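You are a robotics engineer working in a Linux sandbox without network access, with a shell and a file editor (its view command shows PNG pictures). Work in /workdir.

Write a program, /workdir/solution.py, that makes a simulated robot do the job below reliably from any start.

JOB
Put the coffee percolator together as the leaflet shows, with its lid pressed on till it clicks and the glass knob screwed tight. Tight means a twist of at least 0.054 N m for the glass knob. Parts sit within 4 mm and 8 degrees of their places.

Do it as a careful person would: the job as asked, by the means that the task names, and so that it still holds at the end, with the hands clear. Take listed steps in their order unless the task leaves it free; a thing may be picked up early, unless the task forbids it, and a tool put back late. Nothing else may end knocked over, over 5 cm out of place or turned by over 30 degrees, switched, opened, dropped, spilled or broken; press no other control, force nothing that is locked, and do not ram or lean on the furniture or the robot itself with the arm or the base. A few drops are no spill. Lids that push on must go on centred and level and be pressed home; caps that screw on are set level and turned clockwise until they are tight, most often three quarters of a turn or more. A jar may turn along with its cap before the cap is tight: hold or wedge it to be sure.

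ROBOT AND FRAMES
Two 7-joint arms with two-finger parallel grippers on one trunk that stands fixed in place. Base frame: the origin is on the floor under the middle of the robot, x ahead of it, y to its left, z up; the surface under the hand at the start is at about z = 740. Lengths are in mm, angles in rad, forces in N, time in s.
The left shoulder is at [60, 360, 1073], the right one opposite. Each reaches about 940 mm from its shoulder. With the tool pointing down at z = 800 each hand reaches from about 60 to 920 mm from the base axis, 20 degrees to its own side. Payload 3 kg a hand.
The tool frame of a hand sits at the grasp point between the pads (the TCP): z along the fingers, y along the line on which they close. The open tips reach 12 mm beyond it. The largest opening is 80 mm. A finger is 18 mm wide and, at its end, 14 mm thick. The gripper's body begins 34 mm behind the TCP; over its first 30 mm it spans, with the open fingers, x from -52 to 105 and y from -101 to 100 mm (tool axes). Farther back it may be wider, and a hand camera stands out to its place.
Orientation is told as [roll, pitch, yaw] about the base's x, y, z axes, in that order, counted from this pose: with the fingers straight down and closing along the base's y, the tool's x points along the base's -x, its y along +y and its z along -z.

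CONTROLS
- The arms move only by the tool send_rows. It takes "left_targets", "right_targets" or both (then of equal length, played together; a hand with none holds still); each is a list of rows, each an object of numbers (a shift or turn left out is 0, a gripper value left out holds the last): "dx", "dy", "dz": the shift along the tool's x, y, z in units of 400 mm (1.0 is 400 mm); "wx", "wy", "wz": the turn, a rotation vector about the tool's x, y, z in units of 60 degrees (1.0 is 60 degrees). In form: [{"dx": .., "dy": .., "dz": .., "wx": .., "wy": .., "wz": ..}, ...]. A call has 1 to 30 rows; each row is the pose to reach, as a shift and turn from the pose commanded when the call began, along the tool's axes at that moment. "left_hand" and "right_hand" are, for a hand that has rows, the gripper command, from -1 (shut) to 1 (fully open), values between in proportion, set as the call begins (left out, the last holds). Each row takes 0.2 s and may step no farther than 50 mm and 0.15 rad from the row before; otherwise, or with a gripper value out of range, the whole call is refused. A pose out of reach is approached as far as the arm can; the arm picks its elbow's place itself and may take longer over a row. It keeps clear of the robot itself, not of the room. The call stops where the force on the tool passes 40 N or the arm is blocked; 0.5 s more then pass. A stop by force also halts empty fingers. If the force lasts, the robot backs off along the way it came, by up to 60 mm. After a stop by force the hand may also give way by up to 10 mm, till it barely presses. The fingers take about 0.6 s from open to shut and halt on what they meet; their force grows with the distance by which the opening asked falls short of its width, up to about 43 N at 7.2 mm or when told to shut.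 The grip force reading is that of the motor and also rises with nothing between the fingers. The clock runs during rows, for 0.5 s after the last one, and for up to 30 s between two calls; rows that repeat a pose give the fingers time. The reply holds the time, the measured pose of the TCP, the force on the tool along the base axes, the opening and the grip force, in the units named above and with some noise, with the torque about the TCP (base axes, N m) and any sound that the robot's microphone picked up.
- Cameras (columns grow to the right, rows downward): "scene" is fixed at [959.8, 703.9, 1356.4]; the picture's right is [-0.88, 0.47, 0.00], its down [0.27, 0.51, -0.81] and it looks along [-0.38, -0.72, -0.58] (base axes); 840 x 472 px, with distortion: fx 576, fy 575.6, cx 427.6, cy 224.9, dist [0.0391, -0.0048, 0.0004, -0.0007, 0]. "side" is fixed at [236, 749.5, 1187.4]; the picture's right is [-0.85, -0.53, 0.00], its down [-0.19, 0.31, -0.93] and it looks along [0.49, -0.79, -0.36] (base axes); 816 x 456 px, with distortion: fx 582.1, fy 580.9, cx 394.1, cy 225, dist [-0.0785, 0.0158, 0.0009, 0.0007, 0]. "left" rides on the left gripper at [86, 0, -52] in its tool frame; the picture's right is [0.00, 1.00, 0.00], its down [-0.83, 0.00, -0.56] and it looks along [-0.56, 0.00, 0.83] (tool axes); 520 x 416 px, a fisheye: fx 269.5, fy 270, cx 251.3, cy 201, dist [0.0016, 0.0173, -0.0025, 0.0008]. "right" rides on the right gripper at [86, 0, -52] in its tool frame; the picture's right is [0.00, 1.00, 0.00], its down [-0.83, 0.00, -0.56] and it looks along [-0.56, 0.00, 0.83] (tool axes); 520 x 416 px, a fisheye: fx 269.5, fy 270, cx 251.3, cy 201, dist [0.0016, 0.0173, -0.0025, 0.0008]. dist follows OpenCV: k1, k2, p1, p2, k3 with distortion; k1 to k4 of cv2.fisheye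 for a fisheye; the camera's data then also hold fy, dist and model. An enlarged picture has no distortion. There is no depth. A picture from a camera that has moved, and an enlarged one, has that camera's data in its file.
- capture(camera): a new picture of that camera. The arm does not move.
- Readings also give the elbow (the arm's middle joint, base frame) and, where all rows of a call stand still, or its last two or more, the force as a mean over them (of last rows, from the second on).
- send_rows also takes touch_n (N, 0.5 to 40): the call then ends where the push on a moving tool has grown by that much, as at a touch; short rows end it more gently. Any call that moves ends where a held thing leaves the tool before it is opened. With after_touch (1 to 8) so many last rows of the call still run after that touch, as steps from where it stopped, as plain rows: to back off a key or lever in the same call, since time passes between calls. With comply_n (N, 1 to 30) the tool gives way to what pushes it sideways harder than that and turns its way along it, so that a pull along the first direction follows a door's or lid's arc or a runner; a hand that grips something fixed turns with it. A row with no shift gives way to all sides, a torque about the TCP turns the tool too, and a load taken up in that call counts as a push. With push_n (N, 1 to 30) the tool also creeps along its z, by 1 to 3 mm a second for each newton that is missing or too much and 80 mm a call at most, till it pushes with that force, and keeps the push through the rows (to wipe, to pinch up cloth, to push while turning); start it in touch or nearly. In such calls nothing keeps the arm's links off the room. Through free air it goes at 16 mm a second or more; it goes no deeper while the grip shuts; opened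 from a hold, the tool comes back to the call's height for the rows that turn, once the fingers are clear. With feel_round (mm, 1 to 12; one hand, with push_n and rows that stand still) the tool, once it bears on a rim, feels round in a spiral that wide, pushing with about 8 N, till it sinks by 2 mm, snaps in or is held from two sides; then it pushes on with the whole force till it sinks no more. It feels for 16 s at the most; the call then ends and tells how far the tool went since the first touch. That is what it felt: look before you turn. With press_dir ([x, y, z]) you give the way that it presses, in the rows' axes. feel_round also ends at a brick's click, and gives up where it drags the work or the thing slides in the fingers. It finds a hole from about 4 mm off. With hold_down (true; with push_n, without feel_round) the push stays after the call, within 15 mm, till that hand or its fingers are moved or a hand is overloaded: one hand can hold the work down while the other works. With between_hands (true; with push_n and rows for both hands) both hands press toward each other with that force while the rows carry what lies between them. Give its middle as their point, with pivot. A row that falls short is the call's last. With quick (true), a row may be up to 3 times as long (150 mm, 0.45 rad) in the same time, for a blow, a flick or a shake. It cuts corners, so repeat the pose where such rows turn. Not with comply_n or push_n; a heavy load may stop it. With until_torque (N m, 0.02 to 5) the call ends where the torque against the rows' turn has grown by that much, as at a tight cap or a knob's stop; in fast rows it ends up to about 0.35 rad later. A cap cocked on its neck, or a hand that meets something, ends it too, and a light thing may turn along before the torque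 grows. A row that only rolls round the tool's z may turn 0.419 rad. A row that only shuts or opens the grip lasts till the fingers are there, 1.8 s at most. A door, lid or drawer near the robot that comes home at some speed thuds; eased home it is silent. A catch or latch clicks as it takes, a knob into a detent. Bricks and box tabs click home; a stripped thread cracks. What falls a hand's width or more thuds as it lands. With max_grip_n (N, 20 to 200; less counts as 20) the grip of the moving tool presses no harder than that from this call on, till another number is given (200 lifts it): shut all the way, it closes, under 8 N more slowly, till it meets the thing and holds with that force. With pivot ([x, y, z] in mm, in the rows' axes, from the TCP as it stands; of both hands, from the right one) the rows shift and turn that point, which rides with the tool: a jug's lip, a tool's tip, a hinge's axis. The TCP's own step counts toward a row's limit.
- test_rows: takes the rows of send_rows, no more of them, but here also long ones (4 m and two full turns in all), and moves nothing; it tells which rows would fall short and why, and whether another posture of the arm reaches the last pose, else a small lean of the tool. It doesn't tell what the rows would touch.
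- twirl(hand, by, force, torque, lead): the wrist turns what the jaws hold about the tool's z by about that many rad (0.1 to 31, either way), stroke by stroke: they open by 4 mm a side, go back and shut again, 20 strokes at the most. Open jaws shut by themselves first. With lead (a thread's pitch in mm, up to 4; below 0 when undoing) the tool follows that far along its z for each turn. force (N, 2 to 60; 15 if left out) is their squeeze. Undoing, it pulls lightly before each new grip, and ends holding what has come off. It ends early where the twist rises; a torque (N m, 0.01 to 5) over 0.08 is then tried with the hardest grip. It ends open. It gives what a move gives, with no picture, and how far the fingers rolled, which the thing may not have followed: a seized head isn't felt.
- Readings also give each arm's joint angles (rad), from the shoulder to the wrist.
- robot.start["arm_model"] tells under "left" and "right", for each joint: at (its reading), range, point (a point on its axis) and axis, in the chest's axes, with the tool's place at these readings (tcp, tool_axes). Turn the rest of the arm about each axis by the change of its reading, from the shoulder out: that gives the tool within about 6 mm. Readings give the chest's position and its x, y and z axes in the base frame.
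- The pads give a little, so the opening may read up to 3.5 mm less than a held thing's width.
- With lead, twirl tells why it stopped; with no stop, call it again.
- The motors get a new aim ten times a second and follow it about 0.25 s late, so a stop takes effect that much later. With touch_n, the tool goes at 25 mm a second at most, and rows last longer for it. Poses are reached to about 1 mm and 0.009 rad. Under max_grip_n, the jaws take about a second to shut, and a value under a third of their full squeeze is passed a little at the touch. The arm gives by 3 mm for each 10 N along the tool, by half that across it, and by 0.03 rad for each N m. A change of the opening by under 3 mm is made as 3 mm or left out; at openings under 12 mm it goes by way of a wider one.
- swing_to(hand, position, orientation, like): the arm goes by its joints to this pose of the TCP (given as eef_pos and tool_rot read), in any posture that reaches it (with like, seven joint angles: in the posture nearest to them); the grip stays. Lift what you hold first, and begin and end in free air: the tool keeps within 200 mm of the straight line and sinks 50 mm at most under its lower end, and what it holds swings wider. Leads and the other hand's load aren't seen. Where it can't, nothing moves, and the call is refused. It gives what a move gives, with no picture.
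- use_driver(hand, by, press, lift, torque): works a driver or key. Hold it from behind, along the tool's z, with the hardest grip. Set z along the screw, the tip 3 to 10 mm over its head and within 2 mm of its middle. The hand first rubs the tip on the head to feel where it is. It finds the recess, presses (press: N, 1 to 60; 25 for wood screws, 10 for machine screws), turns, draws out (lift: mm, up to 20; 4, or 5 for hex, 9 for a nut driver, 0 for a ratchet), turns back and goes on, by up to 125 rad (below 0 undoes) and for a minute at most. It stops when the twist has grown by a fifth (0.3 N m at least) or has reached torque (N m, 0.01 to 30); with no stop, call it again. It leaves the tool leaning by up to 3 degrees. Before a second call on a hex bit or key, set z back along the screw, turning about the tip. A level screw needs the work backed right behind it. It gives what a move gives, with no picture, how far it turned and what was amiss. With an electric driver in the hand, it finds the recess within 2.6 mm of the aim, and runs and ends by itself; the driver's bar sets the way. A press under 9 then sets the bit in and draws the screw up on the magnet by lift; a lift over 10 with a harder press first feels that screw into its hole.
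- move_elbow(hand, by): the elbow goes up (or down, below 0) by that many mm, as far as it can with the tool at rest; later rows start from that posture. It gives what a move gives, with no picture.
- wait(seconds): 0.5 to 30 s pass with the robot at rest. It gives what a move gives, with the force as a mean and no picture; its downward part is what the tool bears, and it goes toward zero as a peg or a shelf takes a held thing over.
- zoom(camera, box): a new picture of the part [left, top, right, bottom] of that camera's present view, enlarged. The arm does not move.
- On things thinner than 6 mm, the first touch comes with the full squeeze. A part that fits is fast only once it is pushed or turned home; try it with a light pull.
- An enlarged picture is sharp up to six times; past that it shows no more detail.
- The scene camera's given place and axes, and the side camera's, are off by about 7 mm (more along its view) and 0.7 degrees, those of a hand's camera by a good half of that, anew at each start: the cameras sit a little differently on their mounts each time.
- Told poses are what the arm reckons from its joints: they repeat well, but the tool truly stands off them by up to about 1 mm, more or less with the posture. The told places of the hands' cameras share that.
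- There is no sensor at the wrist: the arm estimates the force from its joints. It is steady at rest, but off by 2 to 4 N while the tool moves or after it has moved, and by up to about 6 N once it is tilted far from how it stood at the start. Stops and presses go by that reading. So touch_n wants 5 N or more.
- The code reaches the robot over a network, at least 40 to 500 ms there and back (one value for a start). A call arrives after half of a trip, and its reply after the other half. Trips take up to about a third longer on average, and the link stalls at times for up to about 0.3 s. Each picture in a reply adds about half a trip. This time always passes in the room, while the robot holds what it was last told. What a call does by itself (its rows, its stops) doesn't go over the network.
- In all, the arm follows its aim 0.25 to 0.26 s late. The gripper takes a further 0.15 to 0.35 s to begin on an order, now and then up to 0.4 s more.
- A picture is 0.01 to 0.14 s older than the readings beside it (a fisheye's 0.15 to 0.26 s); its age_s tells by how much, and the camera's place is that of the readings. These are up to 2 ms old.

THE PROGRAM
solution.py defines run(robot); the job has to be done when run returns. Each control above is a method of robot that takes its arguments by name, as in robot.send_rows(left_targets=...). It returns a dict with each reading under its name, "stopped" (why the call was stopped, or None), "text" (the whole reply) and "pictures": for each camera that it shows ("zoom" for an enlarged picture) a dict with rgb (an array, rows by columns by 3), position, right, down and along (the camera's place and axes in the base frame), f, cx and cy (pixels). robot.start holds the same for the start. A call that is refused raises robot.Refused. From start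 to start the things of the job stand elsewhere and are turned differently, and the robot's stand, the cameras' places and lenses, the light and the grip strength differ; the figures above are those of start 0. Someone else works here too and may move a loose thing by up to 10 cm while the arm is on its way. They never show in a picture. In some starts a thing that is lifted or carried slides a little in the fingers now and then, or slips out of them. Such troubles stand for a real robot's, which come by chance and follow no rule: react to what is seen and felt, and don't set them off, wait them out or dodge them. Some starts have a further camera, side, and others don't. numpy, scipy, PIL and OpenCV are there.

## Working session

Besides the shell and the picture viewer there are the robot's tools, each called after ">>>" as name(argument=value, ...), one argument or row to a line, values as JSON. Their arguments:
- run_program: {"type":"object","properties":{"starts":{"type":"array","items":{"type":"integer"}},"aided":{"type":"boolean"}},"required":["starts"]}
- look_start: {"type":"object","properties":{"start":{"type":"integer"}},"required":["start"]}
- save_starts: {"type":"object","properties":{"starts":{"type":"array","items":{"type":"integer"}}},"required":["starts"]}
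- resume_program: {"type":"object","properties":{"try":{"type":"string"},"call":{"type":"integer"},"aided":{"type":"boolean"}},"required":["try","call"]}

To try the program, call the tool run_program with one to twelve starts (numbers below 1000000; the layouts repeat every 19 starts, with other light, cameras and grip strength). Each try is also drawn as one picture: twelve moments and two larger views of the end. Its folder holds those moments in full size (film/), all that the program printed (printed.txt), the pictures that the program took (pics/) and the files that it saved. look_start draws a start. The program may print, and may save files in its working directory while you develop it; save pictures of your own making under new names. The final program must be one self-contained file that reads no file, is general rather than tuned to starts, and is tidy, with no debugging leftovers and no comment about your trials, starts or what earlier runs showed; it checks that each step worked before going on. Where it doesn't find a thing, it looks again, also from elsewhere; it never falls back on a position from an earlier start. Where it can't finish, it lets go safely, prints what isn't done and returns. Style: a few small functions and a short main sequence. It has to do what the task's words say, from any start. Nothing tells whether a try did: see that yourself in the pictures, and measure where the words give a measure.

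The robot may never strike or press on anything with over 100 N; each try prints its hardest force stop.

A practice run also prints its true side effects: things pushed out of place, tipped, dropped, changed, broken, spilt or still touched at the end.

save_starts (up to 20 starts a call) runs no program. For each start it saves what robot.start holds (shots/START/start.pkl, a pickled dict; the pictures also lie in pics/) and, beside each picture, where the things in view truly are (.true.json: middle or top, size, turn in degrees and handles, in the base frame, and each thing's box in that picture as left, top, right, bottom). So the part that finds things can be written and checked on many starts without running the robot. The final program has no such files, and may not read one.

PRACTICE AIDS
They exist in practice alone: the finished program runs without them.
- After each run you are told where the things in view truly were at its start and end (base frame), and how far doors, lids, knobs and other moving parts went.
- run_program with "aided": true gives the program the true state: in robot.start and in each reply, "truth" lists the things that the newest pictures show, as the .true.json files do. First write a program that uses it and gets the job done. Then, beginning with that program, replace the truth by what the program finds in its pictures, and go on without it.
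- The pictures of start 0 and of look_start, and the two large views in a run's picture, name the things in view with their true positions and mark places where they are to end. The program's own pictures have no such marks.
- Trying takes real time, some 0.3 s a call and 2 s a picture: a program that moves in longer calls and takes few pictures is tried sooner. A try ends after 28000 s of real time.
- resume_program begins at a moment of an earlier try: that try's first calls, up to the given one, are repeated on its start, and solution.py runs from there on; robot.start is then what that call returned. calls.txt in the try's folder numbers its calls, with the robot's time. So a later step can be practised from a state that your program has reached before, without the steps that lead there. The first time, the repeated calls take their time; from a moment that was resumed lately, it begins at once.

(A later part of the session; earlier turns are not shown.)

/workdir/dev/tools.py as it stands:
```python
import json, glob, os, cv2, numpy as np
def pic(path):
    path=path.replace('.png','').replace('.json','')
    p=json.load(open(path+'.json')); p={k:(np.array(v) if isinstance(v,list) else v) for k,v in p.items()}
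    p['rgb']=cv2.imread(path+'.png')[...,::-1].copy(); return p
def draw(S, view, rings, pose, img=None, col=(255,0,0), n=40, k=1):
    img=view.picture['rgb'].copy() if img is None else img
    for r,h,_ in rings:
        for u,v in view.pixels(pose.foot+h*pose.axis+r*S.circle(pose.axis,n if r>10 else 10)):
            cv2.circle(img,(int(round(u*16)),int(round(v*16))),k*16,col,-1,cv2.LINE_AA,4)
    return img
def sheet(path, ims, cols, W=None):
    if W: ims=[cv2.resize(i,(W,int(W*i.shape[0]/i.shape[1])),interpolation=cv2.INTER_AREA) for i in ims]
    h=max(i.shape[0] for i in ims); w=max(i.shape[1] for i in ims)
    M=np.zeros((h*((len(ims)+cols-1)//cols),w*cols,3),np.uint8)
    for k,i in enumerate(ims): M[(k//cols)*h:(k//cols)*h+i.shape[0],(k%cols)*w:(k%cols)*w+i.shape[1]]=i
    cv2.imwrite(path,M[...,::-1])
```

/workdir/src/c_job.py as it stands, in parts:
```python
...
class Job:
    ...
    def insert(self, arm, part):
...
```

```bash
cd /workdir && cat > dev/seg.sh <<'E'
#!/bin/sh
# seg.sh run from to [width]
awk "/$2/,/$3/" /workdir/runs/$1/calls.log | sed 's/send_rows//; s/stopped in row \([0-9]*\) ([a-z ]*): \(.\{22\}\).*/STOP \2/; s/array//g; s/  */ /g; s/ R[0-9.]* / /; s/T\[[^]]*\]//; s/_targets//' | grep -v "': 1}" | cut -c1-${4:-190}
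E
chmod +x dev/seg.sh; dev/seg.sh 020_start73 'Done: put in the pump' 'Done: put in the basket' 200 | grep -v zoom; grep 'MOUNT\|tip of the stem' runs/020_start73/calls.log | head -3
```

```text
>> Done: put in the pump stem
#115 {'left': 11} | t172.8 [520.6, 261.4, 1079.0] [-0.003, -0.002, -0.002] F[0.3, 0.0, 1.3]  w24.1 g0.1 
#117 capture {'camera': 'left'}
#118 {'left': 7} | t175.9 [420.4, 431.1, 1068.5] [-0.003, 0.0, -0.002] F[-0.9, -0.6, 0.5]  w24.1 g0.1 
#119 {'right': 7} | t177.9 [519.4, -259.6, 1080.6] [0.004, 0.01, 0.005] F[-1.4, -0.4, -0.2]  w80.1 g0.0 
#121 capture {'camera': 'right'}
#122 {'right': 6} | t181.9 [568.9, -182.6, 954.7] [0.006, 0.01, 0.005] F[-0.5, 0.1, 0.1]  w80.1 g0.1 
 FIT recognise basket [0.39] ('None', ([ 572., -174., 744.])) truth [706. 321. 744.] t0 y-86.0
#125 {'right': 10} | t185.8 [420.0, -430.2, 1071.2] [0.004, 0.009, 0.003] F[0.4, -0.1, 0.3]  w80.1 g0.0 
#126 {'left': 11} | t188.7 [709.8, 317.9, 953.2] [-0.003, 0.0, -0.002] F[-2.2, 0.8, 0.9]  w24.1 g0.0 
 FIT recognise basket [0.87] (([706.4, 319.5, 744.7]), ([ 0.2, 0.4, 100. ])) [[1.0, 1.0, 0.5, 1.0]] truth [706. 321. 744.] t0 y-86.0
#129 {'left': 2, 'left_hand': -0.12} | t191.5 [707.2, 319.9, 953.7] [-0.003, 0.0, -0.002] F[-1.5, 0.4, 0.9]  w35.0 g0.1 
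#130 {'touch_n': 10, 'left': 14} | t197.5 [706.8, 320.0, 825.6] [-0.003, 0.0, 0.0] F[-1.0, 0.3, 2.7]  w35.0 g0.1 
 FIT pick basket [0.84] (([706.5, 319.9, 744.6]), ([ 1. , 0.5, 100. ])) [[0.8, 0.9, 1.0, 1.0]] truth [706. 321. 744.] t0 y-86.0
#133 {'touch_n': 8, 'left': 7} | t201.3 [707.0, 319.7, 785.2] [-0.003, 0.0, 0.0] F[-0.3, -0.1, 3.8]  w35.0 g0.0 
#134 {'left': 6, 'left_hand': -1.0} | t203.5 [707.0, 319.7, 785.0] [-0.003, 0.0, 0.0] F[-0.2, -0.2, 3.6]  w13.7 g23.0 
#135 {'left': 5} | t205.1 [706.7, 319.7, 810.5] [-0.003, 0.0, 0.0] F[-1.7, 0.5, -0.6]  w13.7 g22.8 
#136 {'left': 7} | t207.1 [706.9, 320.2, 959.0] [-0.003, 0.0, -0.002] F[-0.7, 1.0, -0.6]  w13.7 g22.8 
#137 {'left': 7} | t209.1 [722.3, 146.7, 1000.2] [-0.003, 0.0, -0.002] F[-1.0, 3.0, 1.1]  w13.7 g23.3 
 FIT recognise pot [0.83] (([722.8, 27.4, 739.7]), ([ 0.2, 1. , 100. ])) [[0.9, 0.6]] truth [721.9 29.6 740. ] t0 y67.0
 FIT insert tip of the stem [0.94] (([724.5, 26.7, 744. ]), ([ -0., 0., 100.])) [[0.8, 1.0]] truth [724. 29. 744.] t0 y-86.0
#140 {'left': 5} | t212.1 [724.4, 26.6, 959.9] [-0.003, 0.002, -0.002] F[-2.0, 1.7, 1.2]  w13.7 g23.5 
 FIT study_load basket [0.78, 0.43, 0.21, 0.21] (([724.3, 26.5, 919.5]), ([ 1.2, 0.6, 100. ])) [[0.7, 0.7, 0.9, 1.0]] truth [724. 28. 919.] t0 y-88.0
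#143 {'left': 2} | t215.1 [724.4, 26.9, 960.6] [-0.003, -0.012, -0.001] F[-2.0, 1.7, -0.2]  w13.7 g23.1 
#144 {'touch_n': 10, 'left': 4} | t217.1 [724.5, 26.5, 930.6] [-0.003, -0.012, -0.001] F[-1.2, 0.0, 0.8]  w13.7 g23.1 
#145 {'left': 2} | t218.1 [723.8, 27.5, 931.0] [-0.005, -0.012, 0.0] F[-0.7, 0.0, 1.1]  w13.7 g22.9 
#146 {'left': 2} | t219.1 [723.7, 27.5, 930.7] [-0.003, -0.012, -0.001] F[-0.7, 0.0, 1.1]  w13.7 g22.9 
#147 {'left': 2} | t220.1 [724.4, 26.7, 931.1] [-0.003, -0.012, -0.001] F[-1.4, 0.3, 1.3]  w13.7 g22.8 
#148 {'touch_n': 8, 'left': 12} | t222.0 [725.2, 26.7, 912.5] [-0.013, -0.016, -0.002] F[-0.4, 0.2, 0.5]  w13.7 g23.1 STOP the force on the tool 
>> Trying again: the basket stopped 66 mm off its seat
#149 {'left': 5} | t223.6 [724.6, 26.3, 936.9] [-0.005, -0.011, -0.002] F[-0.2, -0.9, -1.7]  w13.7 g22.6 
#150 {'left': 2} | t224.6 [724.5, 26.6, 960.6] [-0.005, -0.011, -0.002] F[-0.7, -0.4, -0.2]  w13.7 g22.5 
#151 {'left': 5} | t226.3 [722.3, 145.7, 1000.4] [-0.005, 0.002, -0.002] F[-1.0, -1.4, -1.9]  w13.7 g23.5 
 FIT recognise pot [0.87] (([721.5, 26.6, 739.8]), ([ 0.8, 0.9, 100. ])) [[0.9, 0.6]] truth [722. 28.6 740. ] t0 y68.0
 FIT insert tip of the stem [0.95] (([724.3, 25.6, 744. ]), ([ -0., 0., 100.])) [[0.8, 1.0]] truth [724. 28. 744.] t0 y-85.0
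#154 {'left': 5} | t229.5 [723.9, 25.6, 960.0] [-0.005, 0.002, -0.002] F[-1.4, 0.4, -0.3]  w13.7 g23.0 
 FIT study_load basket [0.77, 0.47, 0.24, 0.21] (([723.5, 25. , 919.8]), ([ 1.5, 1.2, 100. ])) [[0.7, 0.7, 0.9, 1.0]] truth [724. 26. 919.] t0 y-88.0
#157 {'left': 2} | t232.6 [723.5, 25.6, 961.1] [-0.005, -0.011, -0.002] F[-1.2, 0.2, -1.3]  w13.7 g23.3 
#158 {'touch_n': 10, 'left': 4} | t234.6 [723.5, 25.7, 930.9] [-0.005, -0.011, -0.002] F[0.0, 0.8, 0.7]  w13.7 g23.3 
#159 {'left': 2} | t235.6 [724.3, 26.5, 930.8] [-0.005, -0.011, -0.002] F[-0.1, 0.9, 0.9]  w13.7 g22.7 
#160 {'touch_n': 8, 'left': 12} | t237.3 [724.8, 26.2, 912.2] [-0.005, -0.011, -0.002] F[0.3, 2.0, 2.0]  w13.7 g22.6 STOP the force on the tool 
>> Trying again: the basket stopped 66 mm off its seat
#161 {'left': 5} | t238.9 [723.5, 26.2, 936.9] [-0.005, -0.011, -0.002] F[-0.8, -0.7, -1.2]  w13.7 g23.4 
#162 {'left': 2} | t240.0 [723.7, 26.3, 961.6] [-0.005, -0.011, -0.002] F[0.5, 0.8, -0.2]  w13.7 g23.1 
#163 {'left': 5} | t241.6 [721.6, 145.1, 1000.8] [-0.003, -0.001, -0.003] F[-0.5, -0.4, 0.1]  w13.7 g23.2 
 FIT recognise pot [0.85] (([721.4, 26.7, 739.7]), ([ 1. , 0.9, 100. ])) [[0.9, 0.6]] truth [722. 28.6 740. ] t0 y68.0
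 FIT insert tip of the stem [0.95] (([724.4, 25.7, 744. ]), ([ -0., 0., 100.])) [[0.8, 1.0]] truth [724. 28. 744.] t0 y-85.0
#166 {'left': 5} | t244.8 [723.4, 25.5, 960.3] [-0.003, -0.001, -0.003] F[0.2, 0.5, 1.7]  w13.7 g22.6 
 FIT study_load basket [0.77, 0.45, 0.23, 0.22] (([723.4, 24.9, 919.9]), ([ 0.4, 1.3, 100. ])) [[0.6, 0.7, 0.9, 1.0]] truth [724. 26. 919.] t1 y-89.0
#169 {'left': 2} | t247.9 [723.7, 27.2, 961.5] [-0.003, -0.001, -0.003] F[0.3, -0.2, 0.6]  w13.7 g23.1 
#170 {'touch_n': 10, 'left': 4} | t249.9 [723.2, 26.4, 931.4] [-0.003, -0.001, -0.003] F[-0.9, -0.4, 1.9]  w13.7 g22.8 
#171 {'left': 2} | t250.9 [724.5, 26.4, 931.3] [-0.003, -0.001, -0.003] F[-1.6, -0.3, 1.6]  w13.7 g23.0 
#172 {'touch_n': 8, 'left': 12} | t252.8 [725.1, 26.1, 912.2] [-0.01, -0.007, -0.004] F[-1.3, 2.1, 0.5]  w13.7 g22.9 STOP the force on the tool 
>> Trying again: the basket stopped 65 mm off its seat
#173 {'left': 5} | t254.4 [724.5, 26.3, 936.5] [-0.004, -0.002, -0.003] F[0.0, 0.5, -1.7]  w13.7 g22.9 
#174 {'left': 2} | t255.4 [724.7, 26.5, 960.8] [-0.004, -0.002, -0.003] F[-1.1, 0.8, -0.3]  w13.7 g23.2 
#175 {'left': 5} | t257.0 [721.8, 145.4, 1000.7] [-0.004, -0.002, -0.003] F[-1.9, -0.9, 1.0]  w13.7 g23.3 
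 FIT recognise pot [0.84] (([722. , 26.4, 739.8]), ([ 0.5, 0.8, 100. ])) [[0.9, 0.6]] truth [722. 28.6 740. ] t0 y68.0
 FIT insert tip of the stem [0.94] (([724.3, 25.5, 744. ]), ([ -0., 0., 100.])) [[0.8, 1.0]] truth [724. 28. 744.] t0 y-85.0
#178 {'left': 5} | t260.2 [723.9, 25.7, 959.9] [-0.004, -0.002, -0.003] F[-1.8, 1.0, -0.9]  w13.7 g23.2 
 FIT study_load basket [0.77, 0.34, 0.2, 0.21] (([724., 25., 920.]), ([ 0.3, 1.1, 100. ])) [[0.7, 0.8, 0.9, 1.0]] truth [724. 26. 918.] t1 y-89.0
#181 {'left': 2} | t263.2 [724.1, 27.5, 960.1] [-0.004, -0.002, -0.003] F[-1.2, 0.2, -1.0]  w13.7 g23.1 
#182 {'touch_n': 10, 'left': 4} | t265.2 [723.9, 26.8, 930.7] [-0.004, -0.002, -0.003] F[-1.1, -1.0, -0.9]  w13.7 g22.8 
#183 {'left': 2} | t266.2 [723.9, 26.8, 930.9] [-0.004, -0.002, -0.003] F[-1.2, -1.0, -0.8]  w13.7 g22.9 
#184 {'left': 2} | t267.2 [724.8, 26.0, 930.9] [-0.004, -0.002, -0.003] F[-1.5, -1.2, -0.3]  w13.7 g22.9 
#185 {'left': 2} | t268.2 [724.8, 26.0, 931.0] [-0.004, -0.002, -0.003] F[-1.5, -1.2, -0.3]  w13.7 g23.0 
#186 {'left': 2} | t269.2 [724.0, 26.8, 930.4] [-0.004, -0.002, -0.003] F[-1.6, -1.2, -0.4]  w13.7 g22.8 
#187 {'left': 2} | t270.2 [724.0, 26.8, 930.4] [-0.004, -0.002, -0.003] F[-1.6, -1.2, -0.4]  w13.7 g23.1 
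#188 {'touch_n': 8, 'left': 12} | t273.9 [723.9, 26.3, 858.0] [-0.004, -0.002, -0.003] F[-0.8, 2.2, 1.8]  w13.7 g23.2 
#189 {'touch_n': 8, 'left': 4} | t275.4 [724.4, 26.3, 847.0] [-0.004, -0.002, -0.003] F[-0.6, 1.2, 1.7]  w13.7 g23.2 STOP the force on the tool 
#190 {'left': 2} | t276.4 [722.1, 27.0, 847.0] [-0.004, -0.002, -0.003] F[0.3, 1.3, 1.2]  w13.7 g23.2 
#191 {'left': 2} | t277.4 [723.1, 27.6, 847.2] [-0.004, -0.002, -0.003] F[0.1, 0.5, 1.2]  w13.7 g22.9 
#192 {'left': 2} | t278.4 [723.1, 27.6, 847.2] [-0.004, -0.002, -0.003] F[-0.1, 0.5, 1.3]  w13.7 g23.8 
#193 {'left': 2} | t279.4 [722.0, 28.5, 847.0] [-0.004, -0.002, -0.003] F[0.0, 0.3, 1.1]  w13.7 g23.1 
#194 {'left': 2} | t280.4 [722.1, 28.5, 847.0] [-0.004, -0.002, -0.003] F[-0.1, 0.5, 1.1]  w13.7 g22.7 
#195 {'left': 6, 'left_hand': -0.26} | t282.6 [721.4, 27.8, 847.1] [-0.004, -0.002, -0.003] F[0.6, 1.2, 1.0]  w29.7 g0.0 
#196 {'left': 5} | t284.2 [722.1, 28.6, 872.0] [-0.004, -0.002, -0.003] F[-2.8, -1.2, -2.6]  w29.7 g0.0 
#197 {'left': 5} | t285.8 [722.1, 28.4, 955.5] [-0.004, -0.002, -0.003] F[-0.4, 1.1, 0.9]  w29.7 g0.1 
#198 {'left': 4} | t287.2 [728.3, 27.7, 1038.7] [-0.004, -0.002, -0.003] F[-0.9, 0.6, -0.1]  w29.7 g0.1 
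 FIT recognise pot [0.9] (([722.3, 27.6, 739.8]), ([ 0. , 0.2, 100. ])) [[1.0, 0.7]] truth [722. 28.6 740. ] t0 y68.0
 FIT check basket [0.82] (([721.3, 26.8, 806. ]), ([ -0., 0., 100.])) [[0.7, 0.9, 0.6, 0.7]] truth [721. 29. 806.] t0 y-89.0
>> Done: put in the basket
  MOUNT left [ 3.22 -0.21  4.97  0.64 -0.41  0.11]
  MOUNT right [ 0.13  1.43 -1.37 -0.06 -1.2   0.19]
  FIT check tip of the stem [0.97] (array([723.8,  27.3, 744. ]), array([ -0.,  -0., 100.])) [[1.0, 1.0]]  truth [724.  29. 744.] t0 y-86.0
```

```bash
cd /workdir && for s in 72 76; do echo "=== $s"; dev/seg.sh 020_start$s 'TEST DROP glass' 'XXX' 230 | grep -v '^#' | head -24; done; echo === 72; dev/seg.sh 020_start72 'TEST DROP glass' 'XXX' 230 | grep -B8 "met something beside" | head -30
```

```text
=== 72
>> TEST DROP glass knob 2 [ 519.9 -237.9 815.5]
>> Trying again: the glass knob slipped out of the fingers
 FIT recognise pot [0.81] (([649.6, 151.6, 740.2]), ([ -0.1, 0.3, 100. ])) [[1.0, 0.7, 1.0]] truth [649.9 151. 740. ] t0 y119.0
>> top -6.8
 FIT recognise glass knob [0.22, 0.18] (([ 517.4, -209.2, 737.2]), ([ -2. , -12.8, 99.2])) [-0.03, -0.02] truth [ 556. -245. 734.] t90 y-122.0
 FIT pick glass knob [0.14] ('None', ([ 517., -209., 737.])) truth [ 556. -245. 734.] t90 y-122.0
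>> Trying again: the glass knob is no longer where it was
 FIT recognise pot [0.81] (([649.2, 152. , 740.2]), ([ 0. , 0.2, 100. ])) [[0.9, 0.7, 1.0]] truth [649.9 151. 740. ] t0 y119.0
>> top -7.0
 FIT recognise glass knob [0.23, 0.21] (([ 517.4, -210.4, 737.1]), ([-4. , -1.1, 99.9])) [-0.04, -0.02] truth [ 556. -245. 734.] t90 y-122.0
 FIT pick glass knob [0.13] ('None', ([ 517., -210., 737.])) truth [ 556. -245. 734.] t90 y-122.0
>> Trying again: the glass knob is no longer where it was
 FIT recognise pot [0.82] (([649.3, 152.1, 740.1]), ([ 0. , 0.2, 100. ])) [[1.0, 0.7, 1.0]] truth [649.9 151. 740. ] t0 y119.0
>> top -7.1
 FIT recognise glass knob [0.24, 0.21] (([ 517.3, -211. , 737.1]), ([-3.7, 3.3, 99.9])) [-0.03, -0.02] truth [ 556. -245. 734.] t90 y-122.0
 FIT pick glass knob [0.14] ('None', ([ 517., -211., 737.])) truth [ 556. -245. 734.] t90 y-122.0
>> Trying again: the glass knob is no longer where it was
 FIT recognise pot [0.81] (([649.3, 152. , 740.1]), ([ -0. , 0.2, 100. ])) [[1.0, 0.7, 1.0]] truth [649.9 151. 740. ] t0 y119.0
>> top -6.9
 FIT recognise glass knob [0.23, 0.2] (([ 517.7, -210.5, 737. ]), ([-4.4, -0.6, 99.9])) [-0.03, -0.02] truth [ 556. -245. 734.] t90 y-122.0
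 FIT pick glass knob [0.13] ('None', ([ 518., -210., 737.])) truth [ 556. -245. 734.] t90 y-122.0
>> Trying again: the glass knob is no longer where it was
 FIT recognise pot [0.82] (([649.3, 152.1, 740.1]), ([ -0. , 0.1, 100. ])) [[0.9, 0.7, 1.0]] truth [649.9 151. 740. ] t0 y119.0
>> top -6.6
=== 76
>> TEST DROP glass knob 3 [ 631.7 -227.4 963.9]
>> Trying again: the glass knob slipped out of the fingers
 FIT recognise pot [0.82] (([639. , 113.7, 740.4]), ([ -0.1, 0.2, 100. ])) [[1.0, 0.7, 1.0]] truth [639.5 113.1 740. ] t0 y159.0
>> top -7.5
 FIT recognise glass knob [0.22, 0.11] (([ 629.2, -260.5, 738. ]), ([-14.9, -14.2, 97.9])) [-0.02, -0.02] truth [ 634. -198. 744.] t0 y-88.0
 FIT pick glass knob [0.14] ('None', ([ 629., -261., 738.])) truth [ 634. -198. 744.] t0 y-88.0
>> Trying again: the glass knob is no longer where it was
 FIT recognise pot [0.83] (([638.9, 114. , 740.3]), ([ -0.1, 0. , 100. ])) [[1.0, 0.7, 1.0]] truth [639.5 113.1 740. ] t0 y159.0
>> top -7.9
 FIT recognise glass knob [0.22, 0.11] (([ 627.1, -258. , 739.3]), ([-14. , -14.5, 97.9])) [-0.01, -0.03] truth [ 634. -198. 744.] t0 y-88.0
 FIT pick glass knob [0.17] ('None', ([ 627., -258., 739.])) truth [ 634. -198. 744.] t0 y-88.0
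>> Trying again: the glass knob is no longer where it was
 FIT recognise pot [0.83] (([638.9, 113.9, 740.4]), ([ -0.1, 0.1, 100. ])) [[1.0, 0.7, 1.0]] truth [639.5 113.1 740. ] t0 y159.0
>> top -7.9
 FIT recognise glass knob [0.22, 0.14] (([ 627.4, -257.8, 738.2]), ([-14.6, -14.5, 97.9])) [-0.02, -0.03] truth [ 634. -198. 744.] t0 y-88.0
 FIT pick glass knob [0.16] ('None', ([ 627., -258., 738.])) truth [ 634. -198. 744.] t0 y-88.0
>> Trying again: the glass knob is no longer where it was
 FIT recognise pot [0.83] (([638.6, 114. , 740.3]), ([ 0.1, 0. , 100. ])) [[1.0, 0.7, 1.0]] truth [639.5 113.1 740. ] t0 y159.0
>> top -7.7
 FIT recognise glass knob [0.22, 0.14] (([ 629.3, -260. , 738.4]), ([-14.7, -14.5, 97.9])) [-0.0, -0.02] truth [ 634. -198. 744.] t0 y-88.0
 FIT pick glass knob [0.16] ('None', ([ 629., -260., 738.])) truth [ 634. -198. 744.] t0 y-88.0
>> Trying again: the glass knob is no longer where it was
 FIT recognise pot [0.84] (([638.7, 113.8, 740.4]), ([ -0. , 0.1, 100. ])) [[1.0, 0.7, 1.0]] truth [639.5 113.1 740. ] t0 y159.0
>> top -8.2
=== 72
 FIT recognise glass knob [0.24, 0.21] (([ 517.5, -210.8, 737. ]), ([-4.5, 2.9, 99.9])) [-0.03, -0.02] truth [ 556. -245. 734.] t90 y-122.0
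#383 {'right': 3, 'right_hand': 0.26} | t645.9 [514.9, -210.2, 955.4] [0.0, 0.003, 0.995] F[3.2, -3.4, 0.8]  w50.0 g0.0 
#384 {'touch_n': 10, 'right': 17} | t652.8 [515.3, -209.7, 802.7] [0.0, 0.002, 0.996] F[2.7, -0.5, 1.0]  w50.0 g0.0 
#386 zoom {'camera': 'right', 'box': [160, 142, 336, 318]}
 FIT pick glass knob [0.21] (([ 516.5, -209.2, 737.1]), ([-6.5, 4.9, 99.7])) [-0.07] truth [ 556. -245. 734.] t90 y-122.0
#387 {'right': 2} | t655.1 [515.5, -208.6, 803.1] [0.0, 0.002, 0.996] F[2.9, -0.5, 2.2]  w50.0 g0.0 
#388 {'right': 2} | t656.2 [514.4, -208.1, 802.8] [0.0, 0.002, 0.996] F[2.2, -0.2, 3.1]  w50.0 g0.0 
#389 {'touch_n': 8, 'right': 7} | t658.3 [514.3, -208.3, 775.9] [0.0, 0.002, 0.996] F[1.9, -1.4, 4.3]  w50.0 g0.1 STOP the force on the tool 
>> Trying again: the fingers met something beside the glass knob
--
#418 zoom {'camera': 'right', 'box': [196, 79, 306, 189]}
 FIT recognise glass knob [0.22, 0.31] (([ 546.6, -237.1, 754.3]), ([ 83.7, -54.8, 0.3])) [0.23, 0.18] truth [ 560. -248. 734.] t90 y-123.0
#419 {'right': 14, 'right_hand': 0.26} | t705.8 [560.6, -246.0, 976.1] [0.002, -0.312, 2.56] F[2.4, -1.5, -0.6]  w50.0 g0.0 
#420 {'touch_n': 10, 'right': 20} | t713.9 [561.0, -246.0, 794.3] [0.002, -0.312, 2.558] F[2.5, -2.4, 0.1]  w50.0 g0.2 
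#422 zoom {'camera': 'right', 'box': [152, 124, 351, 323]}
 FIT pick glass knob [0.35] (([ 547. , -237.7, 755.2]), ([ 84.2, -53.9, -1.6])) [0.29] truth [ 560. -248. 734.] t90 y-123.0
#423 {'right': 2} | t716.2 [560.9, -246.8, 794.6] [0.002, -0.312, 2.558] F[3.1, -3.3, 1.2]  w50.0 g0.0 
#424 {'touch_n': 8, 'right': 7} | t718.4 [561.6, -246.9, 765.4] [0.0, -0.312, 2.558] F[3.7, -1.5, 1.6]  w50.0 g0.1 STOP the force on the tool 
>> Trying again: the fingers met something beside the glass knob
```

```bash
cd /workdir && for s in 75 78 81 79; do echo "=== $s"; dev/seg.sh 020_start$s 'TEST DROP [bs]\|TEST DROP pump stem 4' 'XXX' 230 >/dev/null; grep -v '^#' runs/020_start$s/calls.log | grep -v calibrate | sed 's/array//g; s/  */ /g' | awk '/TEST DROP (basket|spreader|pump stem 4)/,/XXX/' | cut -c1-200 | head -22; done
```

```text
=== 75
>> TEST DROP basket 3 [692.5 269. 971.8]
>> Trying again: the basket slipped out of the fingers
 FIT recognise basket [0.12] ('None', ([721., 323., 744.])) truth [673. 125. 740.] t180 y88.0
 FIT recognise basket [0.2] ('None', ([619., -26., 810.])) truth [673. 125. 740.] t180 y88.0
 FIT recognise basket [0.65] (([669.8, 123.5, 736.1]), ([ 8.1, 1.8, 99.7])) [[0.5, 0.5, 0.0, 0.3]] truth [673. 125. 740.] t180 y88.0
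 FIT pick basket [0.32] ('None', ([670., 123., 736.])) truth [673. 125. 740.] t180 y88.0
>> Trying again: the basket is no longer where it was
 FIT recognise basket [0.6] (([669.7, 124. , 736.3]), ([ 8.9, 0.8, 99.6])) [[0.5, 0.4, 0.0, 0.4]] truth [673. 125. 740.] t180 y88.0
 FIT pick basket [0.32] ('None', ([670., 124., 736.])) truth [673. 125. 740.] t180 y88.0
>> Trying again: the basket is no longer where it was
 FIT recognise basket [0.6] (([669.8, 123.9, 736.4]), ([ 8.7, 0.8, 99.6])) [[0.5, 0.5, 0.0, 0.3]] truth [673. 125. 740.] t180 y88.0
 FIT pick basket [0.33] ('None', ([670., 124., 736.])) truth [673. 125. 740.] t180 y88.0
>> Trying again: the basket is no longer where it was
 FIT recognise basket [0.62] (([669.7, 124.1, 736.5]), ([ 8.5, -0.2, 99.6])) [[0.5, 0.4, 0.0, 0.5]] truth [673. 125. 740.] t180 y88.0
 FIT pick basket [0.36] ('None', ([670., 124., 737.])) truth [673. 125. 740.] t180 y88.0
>> Trying again: the basket is no longer where it was
 FIT recognise basket [0.62] (([669.8, 124.1, 736.1]), ([ 8.7, 0.7, 99.6])) [[0.5, 0.5, 0.0, 0.3]] truth [673. 125. 740.] t180 y88.0
 FIT pick basket [0.31] ('None', ([670., 124., 736.])) truth [673. 125. 740.] t180 y88.0
>> Trying again: the basket is no longer where it was
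 FIT recognise basket [0.61] (([670. , 123.6, 736.1]), ([ 8.1, 1.7, 99.7])) [[0.5, 0.5, 0.0, 0.3]] truth [673. 125. 740.] t180 y88.0
 FIT pick basket [0.34] ('None', ([670., 124., 736.])) truth [673. 125. 740.] t180 y88.0
>> Trying again: the basket is no longer where it was
=== 78
>> TEST DROP spreader plate 3 [ 750.3 -94.8 1001.3]
>> Trying again: the spreader plate slipped out of the fingers
 FIT recognise spreader plate [0.18] ('None', ([ 606., -218., 744.])) truth [751. -96. 740.] t0 y-90.0
 FIT recognise spreader plate [0.72] (([752.8, 21.5, 845.2]), ([ -0.5, 1.5, 100. ])) [[1.0, 0.3]] truth [751. -96. 740.] t0 y-90.0
 FIT pick spreader plate [0.61] (([755.8, 23.1, 845.8]), ([ 0.9, 3.1, 99.9])) [[0.7, 0.0]] truth [751. -96. 740.] t0 y-90.0
>> Trying again: the spreader plate slipped out of the fingers
 FIT recognise spreader plate [0.29] ('None', ([766., 28., 856.])) truth [751. -96. 740.] t0 y-90.0
 FIT recognise spreader plate [0.29] ('None', ([767., 27., 856.])) truth [751. -96. 740.] t0 y-90.0
 FIT recognise spreader plate [0.98] (([750.7, -95. , 740.5]), ([ 0.1, -0. , 100. ])) [[1.0, 1.0]] truth [751. -96. 740.] t0 y-90.0
 FIT pick spreader plate [0.74] (([751.2, -95.3, 740.2]), ([ -0.1, 0.1, 100. ])) [[0.7, 1.0]] truth [751. -96. 740.] t0 y-90.0
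 FIT recognise pot [0.89] (([749.9, 23.6, 739.4]), ([ 0.2, -0.1, 100. ])) [[0.9, 0.8]] truth [751. 22.4 740. ] t0 y-177.0
 FIT insert tip of the stem [0.96] (([750.2, 23.7, 744. ]), ([ -0., -0., 100.])) [[1.0, 1.0]] truth [750. 23. 744.] t0 y-77.0
 FIT study_load spreader plate [0.69, 0.42, 0.32, 0.13] (([750.6, 23.7, 938.6]), ([-7. , 0.7, 99.7])) [[0.6, 0.7]] truth [751. 23. 938.] t0 y179.0
>> Trying again: the spreader plate stopped -8 mm off its seat
 FIT recognise pot [0.89] (([750.3, 24.1, 739.2]), ([ 0.1, -0.3, 100. ])) [[0.9, 0.8]] truth [751. 22.4 740. ] t0 y-177.0
 FIT insert tip of the stem [0.96] (([750.6, 23.4, 744. ]), ([ -0., -0., 100.])) [[1.0, 1.0]] truth [751. 23. 744.] t0 y-77.0
 FIT study_load spreader plate [0.64, 0.65, 0.37, 0.2] (([752.5, 23.6, 934.3]), ([-15.4, -1.3, 98.8])) [[0.4, 0.5]] truth [752. 23. 932.] t1 y180.0
>> Trying again: the right hand didn't get to its place
 FIT recognise pot [0.9] (([749.9, 23.2, 739.7]), ([ 0.2, 0. , 100. ])) [[0.9, 0.8]] truth [751. 22.4 740. ] t0 y-177.0
 FIT insert tip of the stem [0.95] (([750.5, 23.3, 744. ]), ([ -0., -0., 100.])) [[1.0, 1.0]] truth [751. 23. 744.] t0 y-77.0
 FIT study_load spreader plate [0.63, 0.45, 0.26, 0.23] (([751.9, 23.4, 935.3]), ([-14.3, -1.5, 99. ])) [[0.5, 0.5]] truth [751. 22. 933.] t1 y180.0
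>> Trying again: the right hand didn't get to its place
=== 81
>> TEST DROP spreader plate 3 [ 629.3 -120.4 987.7]
>> Trying again: the spreader plate slipped out of the fingers
 FIT recognise spreader plate [0.2] ('None', ([ 567., -154., 744.])) truth [ 640. -111. 742.] t8 y-129.0
 FIT recognise spreader plate [0.67] (([645.7, 17.7, 844.8]), ([-12.2, -1.1, 99.3])) [[0.6, 0.6]] truth [ 640. -111. 742.] t8 y-129.0
 FIT pick spreader plate [0.42] ('None', ([646., 18., 845.])) truth [ 640. -111. 742.] t8 y-129.0
>> Trying again: the spreader plate is no longer where it was
 FIT recognise spreader plate [0.62] (([645.5, 17.7, 845.8]), ([-11.6, -1. , 99.3])) [[0.6, 0.6]] truth [ 640. -111. 742.] t8 y-129.0
 FIT pick spreader plate [0.35] ('None', ([645., 18., 846.])) truth [ 640. -111. 742.] t8 y-129.0
>> Trying again: the spreader plate is no longer where it was
 FIT recognise spreader plate [0.66] (([645.5, 17.9, 845.1]), ([-12.3, -1. , 99.2])) [[0.7, 0.6]] truth [ 640. -111. 742.] t8 y-129.0
 FIT pick spreader plate [0.42] ('None', ([646., 18., 845.])) truth [ 640. -111. 742.] t8 y-129.0
>> Trying again: the spreader plate is no longer where it was
 FIT recognise spreader plate [0.67] (([646. , 17.6, 844.9]), ([-12.3, -1. , 99.2])) [[0.6, 0.6]] truth [ 640. -111. 742.] t8 y-129.0
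 FIT pick spreader plate [0.41] ('None', ([646., 18., 845.])) truth [ 640. -111. 742.] t8 y-129.0
>> Trying again: the spreader plate is no longer where it was
 FIT recognise spreader plate [0.66] (([645.5, 17.9, 845.7]), ([-11.7, -1. , 99.3])) [[0.6, 0.6]] truth [ 640. -111. 742.] t8 y-129.0
 FIT pick spreader plate [0.39] ('None', ([645., 18., 846.])) truth [ 640. -111. 742.] t8 y-129.0
>> Trying again: the spreader plate is no longer where it was
 FIT recognise spreader plate [0.66] (([645.7, 17.8, 846.3]), ([-6.8, -0.8, 99.8])) [[0.6, 0.4]] truth [ 640. -111. 742.] t8 y-129.0
 FIT pick spreader plate [0.58] (([645.2, 21.9, 846.3]), ([-2.9, 2.5, 99.9])) [[0.7, 0.0]] truth [ 640. -111. 742.] t8 y-129.0
 FIT recognise pot [0.89] (([645.9, 17.5, 739.8]), ([ 0.1, 0.5, 100. ])) [[0.9, 0.8]] truth [645. 18.4 740. ] t0 y-3.0
 FIT insert tip of the stem [0.95] (([645.4, 17.7, 744. ]), ([ -0., 0., 100.])) [[1.0, 1.0]] truth [645. 18. 744.] t0 y-24.0
=== 79
>> TEST DROP pump stem 4 [ 628.7 204.1 1028.6]
>> Trying again: the pump stem slipped out of the fingers
 FIT recognise pump stem [0.04, 0.22] ('None', ([636., 386., 744.])) truth [464. 342. 695.] t107 y97.0
 FIT recognise pump stem [0.08, 0.29] ('None', ([634., 138., 748.])) truth [464. 342. 695.] t107 y97.0
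 FIT recognise pump stem [0.12, 0.24] ('None', ([867., 96., 744.])) truth [464. 342. 695.] t107 y97.0
 FIT recognise pump stem [0.12, 0.16] ('None', ([859., 222., 744.])) truth [464. 342. 695.] t107 y97.0
 FIT recognise pump stem [0.05, 0.24] ('None', ([ 820., -517., 744.])) truth [464. 342. 695.] t107 y97.0
 FIT recognise pump stem [0.28, 0.4] ('None', ([716., 424., 744.])) truth [464. 342. 695.] t107 y97.0
 FIT recognise pump stem [0.31, 0.3] ('None', ([703., 419., 744.])) truth [464. 342. 695.] t107 y97.0
 FIT recognise pump stem [0.1, 0.37] ('None', ([ 704., -133., 744.])) truth [464. 342. 695.] t107 y97.0
 FIT recognise pump stem [0.22, 0.2] ('None', ([588., 100., 744.])) truth [464. 342. 695.] t107 y97.0
 FIT recognise pump stem [0.28, 0.34] ('None', ([ 620., -118., 744.])) truth [464. 342. 695.] t107 y97.0
 FIT recognise pump stem [0.2, 0.31] ('None', ([924., 191., 744.])) truth [464. 342. 695.] t107 y97.0
 FIT recognise pump stem [0.06, 0.26] ('None', ([732., 224., 744.])) truth [464. 342. 695.] t107 y97.0
 FIT recognise pump stem [0.08, 0.26] ('None', ([684., 53., 744.])) truth [464. 342. 695.] t107 y97.0
 FIT recognise pump stem [0.09, 0.19] ('None', ([ 975., -171., 744.])) truth [464. 342. 695.] t107 y97.0
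 FIT recognise pump stem [0.18, 0.31] ('None', ([ 739., -151., 744.])) truth [464. 342. 695.] t107 y97.0
 FIT recognise pump stem [0.13, 0.24] ('None', ([740., 508., 744.])) truth [464. 342. 695.] t107 y97.0
 FIT recognise pump stem [0.27, 0.38] ('None', ([731., 438., 744.])) truth [464. 342. 695.] t107 y97.0
 FIT recognise pump stem [0.14, 0.66] (([398.8, 330.5, 780.8]), ([ 94.8, 16.8, -27.1])) [[0.5, 0.8, 0.0, 0.3], [0.3, 0.6, 0.0, 0.0]] truth [464. 342. 695.] t107 y97.0
>> Trying again: the left hand didn't get to its place
 FIT recognise pump stem [0.13, 0.65] (([398.6, 330.1, 780.8]), ([ 94.8, 16.9, -27. ])) [[0.4, 0.8, 0.0, 0.3], [0.3, 0.7, 0.1, 0.0]] truth [464. 342. 695.] t107 y97.0
```

```bash
cd /workdir && ls runs/020_start72/pics | tail -4; python3 - <<'E'
import sys,glob; sys.path.insert(0,'dev')
from tools import *
f=sorted(glob.glob('runs/020_start72/pics/*.png'))[-3:]
ims=[cv2.imread(x)[...,::-1] for x in f]+[cv2.imread(sorted(glob.glob('runs/020_start72/film/*'))[-1])[...,::-1]]
sheet('dev/a.png',ims,2,640)
E
grep -h "study_load" runs/01[89]_*/calls.log runs/020_*/calls.log | sed 's/array//g; s/  */ /g' | grep "plate" | cut -c27-170
grep -h "FIT check" runs/01[89]_*/calls.log runs/020_*/calls.log | awk '{print $3,$4,$5}' | sed 's/(array.*//' | grep -v tip | sort | tr '\n' ';'
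```

```text
468_zoom.json
468_zoom.png
472_zoom.json
472_zoom.png
late [0.69, 0.35, 0.29, 0.23] (([669.7, 140.6, 938.8]), ([ -0.1, -0. , 100. ])) [[0.8, 1.0]] 
late [0.64, 0.44, 0.31, 0.2] (([726.4, 63.9, 938.2]), ([ -0., 0., 100.])) [[0.6, 0.7]] 
late [0.73, 0.39, 0.34, 0.11] (([638. , 113.9, 937.9]), ([ 0. , 0.7, 100. ])) [[0.8, 1.0]] 
late [0.78, 0.4, 0.31, 0.15] (([708.9, -49.1, 938.2]), ([ 0. , 0.3, 100. ])) [[0.8, 1.0]] 
late [0.8, 0.38, 0.27, 0.17] (([753.3, 16.6, 939.2]), ([ -0.1, 0.1, 100. ])) [[0.8, 1.0]] 
late [0.76, 0.43, 0.3, 0.16] (([643.1, 136.8, 938.2]), ([ -0. , 0.2, 100. ])) [[0.8, 1.0]] 
late [0.73, 0.36, 0.28, 0.17] (([686.1, 106.4, 937.6]), ([ -0. , 0.4, 100. ])) [[0.8, 0.9]] 
late [0.73, 0.41, 0.33, 0.2] (([644.1, 17.9, 938.3]), ([ -0.4, 0.3, 100. ])) [[0.8, 1.0]] 
late [0.6, 0.39, 0.33, 0.14] (([671.6, 5. , 937.8]), ([-12.8, -1.1, 99.2])) [[0.5, 0.6]] 
late [0.64, 0.36, 0.27, 0.16] (([649.6, 42.9, 938.1]), ([ -0.1, 0.1, 100. ])) [[0.7, 1.0]] 
late [0.7, 0.37, 0.27, 0.23] (([672.5, 53.3, 938.8]), ([-5.4, 0.5, 99.9])) [[0.5, 0.7]] 
late [0.79, 0.41, 0.32, 0.16] (([748. , 25.8, 937.8]), ([ 0.2, 0.2, 100. ])) [[0.7, 1.0]] 
late [0.77, 0.43, 0.32, 0.18] (([673.1, 138.9, 937.4]), ([ -0.3, 0.3, 100. ])) [[0.7, 1.0]] 
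late [0.76, 0.45, 0.32, 0.21] (([591.2, 59. , 938.2]), ([ -0. , 0.5, 100. ])) [[0.7, 1.0]] 
late [0.79, 0.4, 0.3, 0.25] (([742.2, 38.7, 937.8]), ([ -0.2, 0.1, 100. ])) [[0.8, 1.0]] truth [743. 39. 938.] t0 y-90.0
late [0.72, 0.37, 0.31, 0.2] (([649.7, 151.8, 938. ]), ([ 0.1, 0.6, 100. ])) [[0.7, 1.0]] truth [650. 151. 938.] t0 y-93.0
late [0.74, 0.38, 0.28, 0.19] (([722.9, 29.1, 937.4]), ([ -0.2, 0.5, 100. ])) [[0.8, 1.0]] truth [723. 30. 936.] t0 y-87.0
late [0.71, 0.35, 0.31, 0.17] (([578.8, 148.9, 939.5]), ([ 0. , -0.1, 100. ])) [[0.7, 1.0]] truth [578. 148. 939.] t0 y-87.0
late [0.71, 0.41, 0.32, 0.13] (([639.7, 111.7, 938.5]), ([ -0.1, 0.4, 100. ])) [[0.8, 1.0]] truth [639. 112. 938.] t0 y-93.0
late [0.49, 0.72, 0.37, 0.29] (([707.8, -47.6, 932.2]), ([ -1.5, 0.1, 100. ])) [[0.7, 0.9]] truth [707. -49. 931.] t1 y-90.0
late [0.69, 0.42, 0.32, 0.13] (([750.6, 23.7, 938.6]), ([-7. , 0.7, 99.7])) [[0.6, 0.7]] truth [751. 23. 938.] t0 y179.0
late [0.64, 0.65, 0.37, 0.2] (([752.5, 23.6, 934.3]), ([-15.4, -1.3, 98.8])) [[0.4, 0.5]] truth [752. 23. 932.] t1 y180.0
late [0.63, 0.45, 0.26, 0.23] (([751.9, 23.4, 935.3]), ([-14.3, -1.5, 99. ])) [[0.5, 0.5]] truth [751. 22. 933.] t1 y180.0
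late [0.72, 0.73, 0.26, 0.36] (([751.7, 22.5, 930.3]), ([ -2.5, 0.1, 100. ])) [[0.7, 1.0]] truth [751. 22. 929.] t1 y180.0
late [0.75, 0.45, 0.31, 0.28] (([751.3, 23.3, 930.3]), ([ -2.2, -0.2, 100. ])) [[0.8, 1.0]] truth [751. 22. 929.] t1 y180.0
late [0.75, 0.45, 0.3, 0.32] (([752.3, 23.5, 930.4]), ([ -2.6, -0.4, 100. ])) [[0.8, 1.0]] truth [752. 23. 929.] t1 y180.0
late [0.75, 0.37, 0.27, 0.23] (([684.3, 108.6, 938.2]), ([ -0.7, 0.1, 100. ])) [[0.7, 1.0]] truth [685. 108. 938.] t0 y-91.0
late [0.6, 0.45, 0.39, 0.38] (([643. , 18.4, 937.9]), ([-1. , 4.4, 99.9])) [[0.6, 0.0]] truth [ 640. -111. 742.] t8 y-129.0
late [0.57, 0.43, 0.39, 0.31] (([644.1, 18.3, 938.5]), ([ -1.3, 1.5, 100. ])) [[0.6, 0.1]] truth [ 640. -111. 742.] t8 y-129.0
late [0.75, 0.4, 0.33, 0.2] (([670.6, 142.9, 939.1]), ([ -0. , -0.1, 100. ])) [[0.6, 1.0]] truth [671. 144. 939.] t0 y-90.0
basket [0.71] ;basket [0.71] ;basket [0.71] ;basket [0.72] ;basket [0.73] ;basket [0.73] ;basket [0.73] ;basket [0.73] ;basket [0.74] ;basket [0.74] ;basket [0.74] ;basket [0.75] ;basket [0.75] ;basket [0.75] ;basket [0.75] ;basket [0.75] ;basket [0.76] ;basket [0.77] ;basket [0.77] ;basket [0.77] ;basket [0.77] ;basket [0.78] ;basket [0.7] ;basket [0.82] ;spreader plate [0.86];spreader plate [0.86];spreader plate [0.87];spreader plate [0.87];spreader plate [0.87];spreader plate [0.87];spreader plate [0.89];spreader plate [0.91];spreader plate [0.91];spreader plate [0.91];spreader plate [0.91];spreader plate [0.91];spreader plate [0.91];spreader plate [0.92];spreader plate [0.92];spreader plate [0.93];spreader plate [0.93];spreader plate [0.9];spreader plate [0.9];spreader plate [0.9];spreader plate [0.9];spreader plate [0.9];
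```

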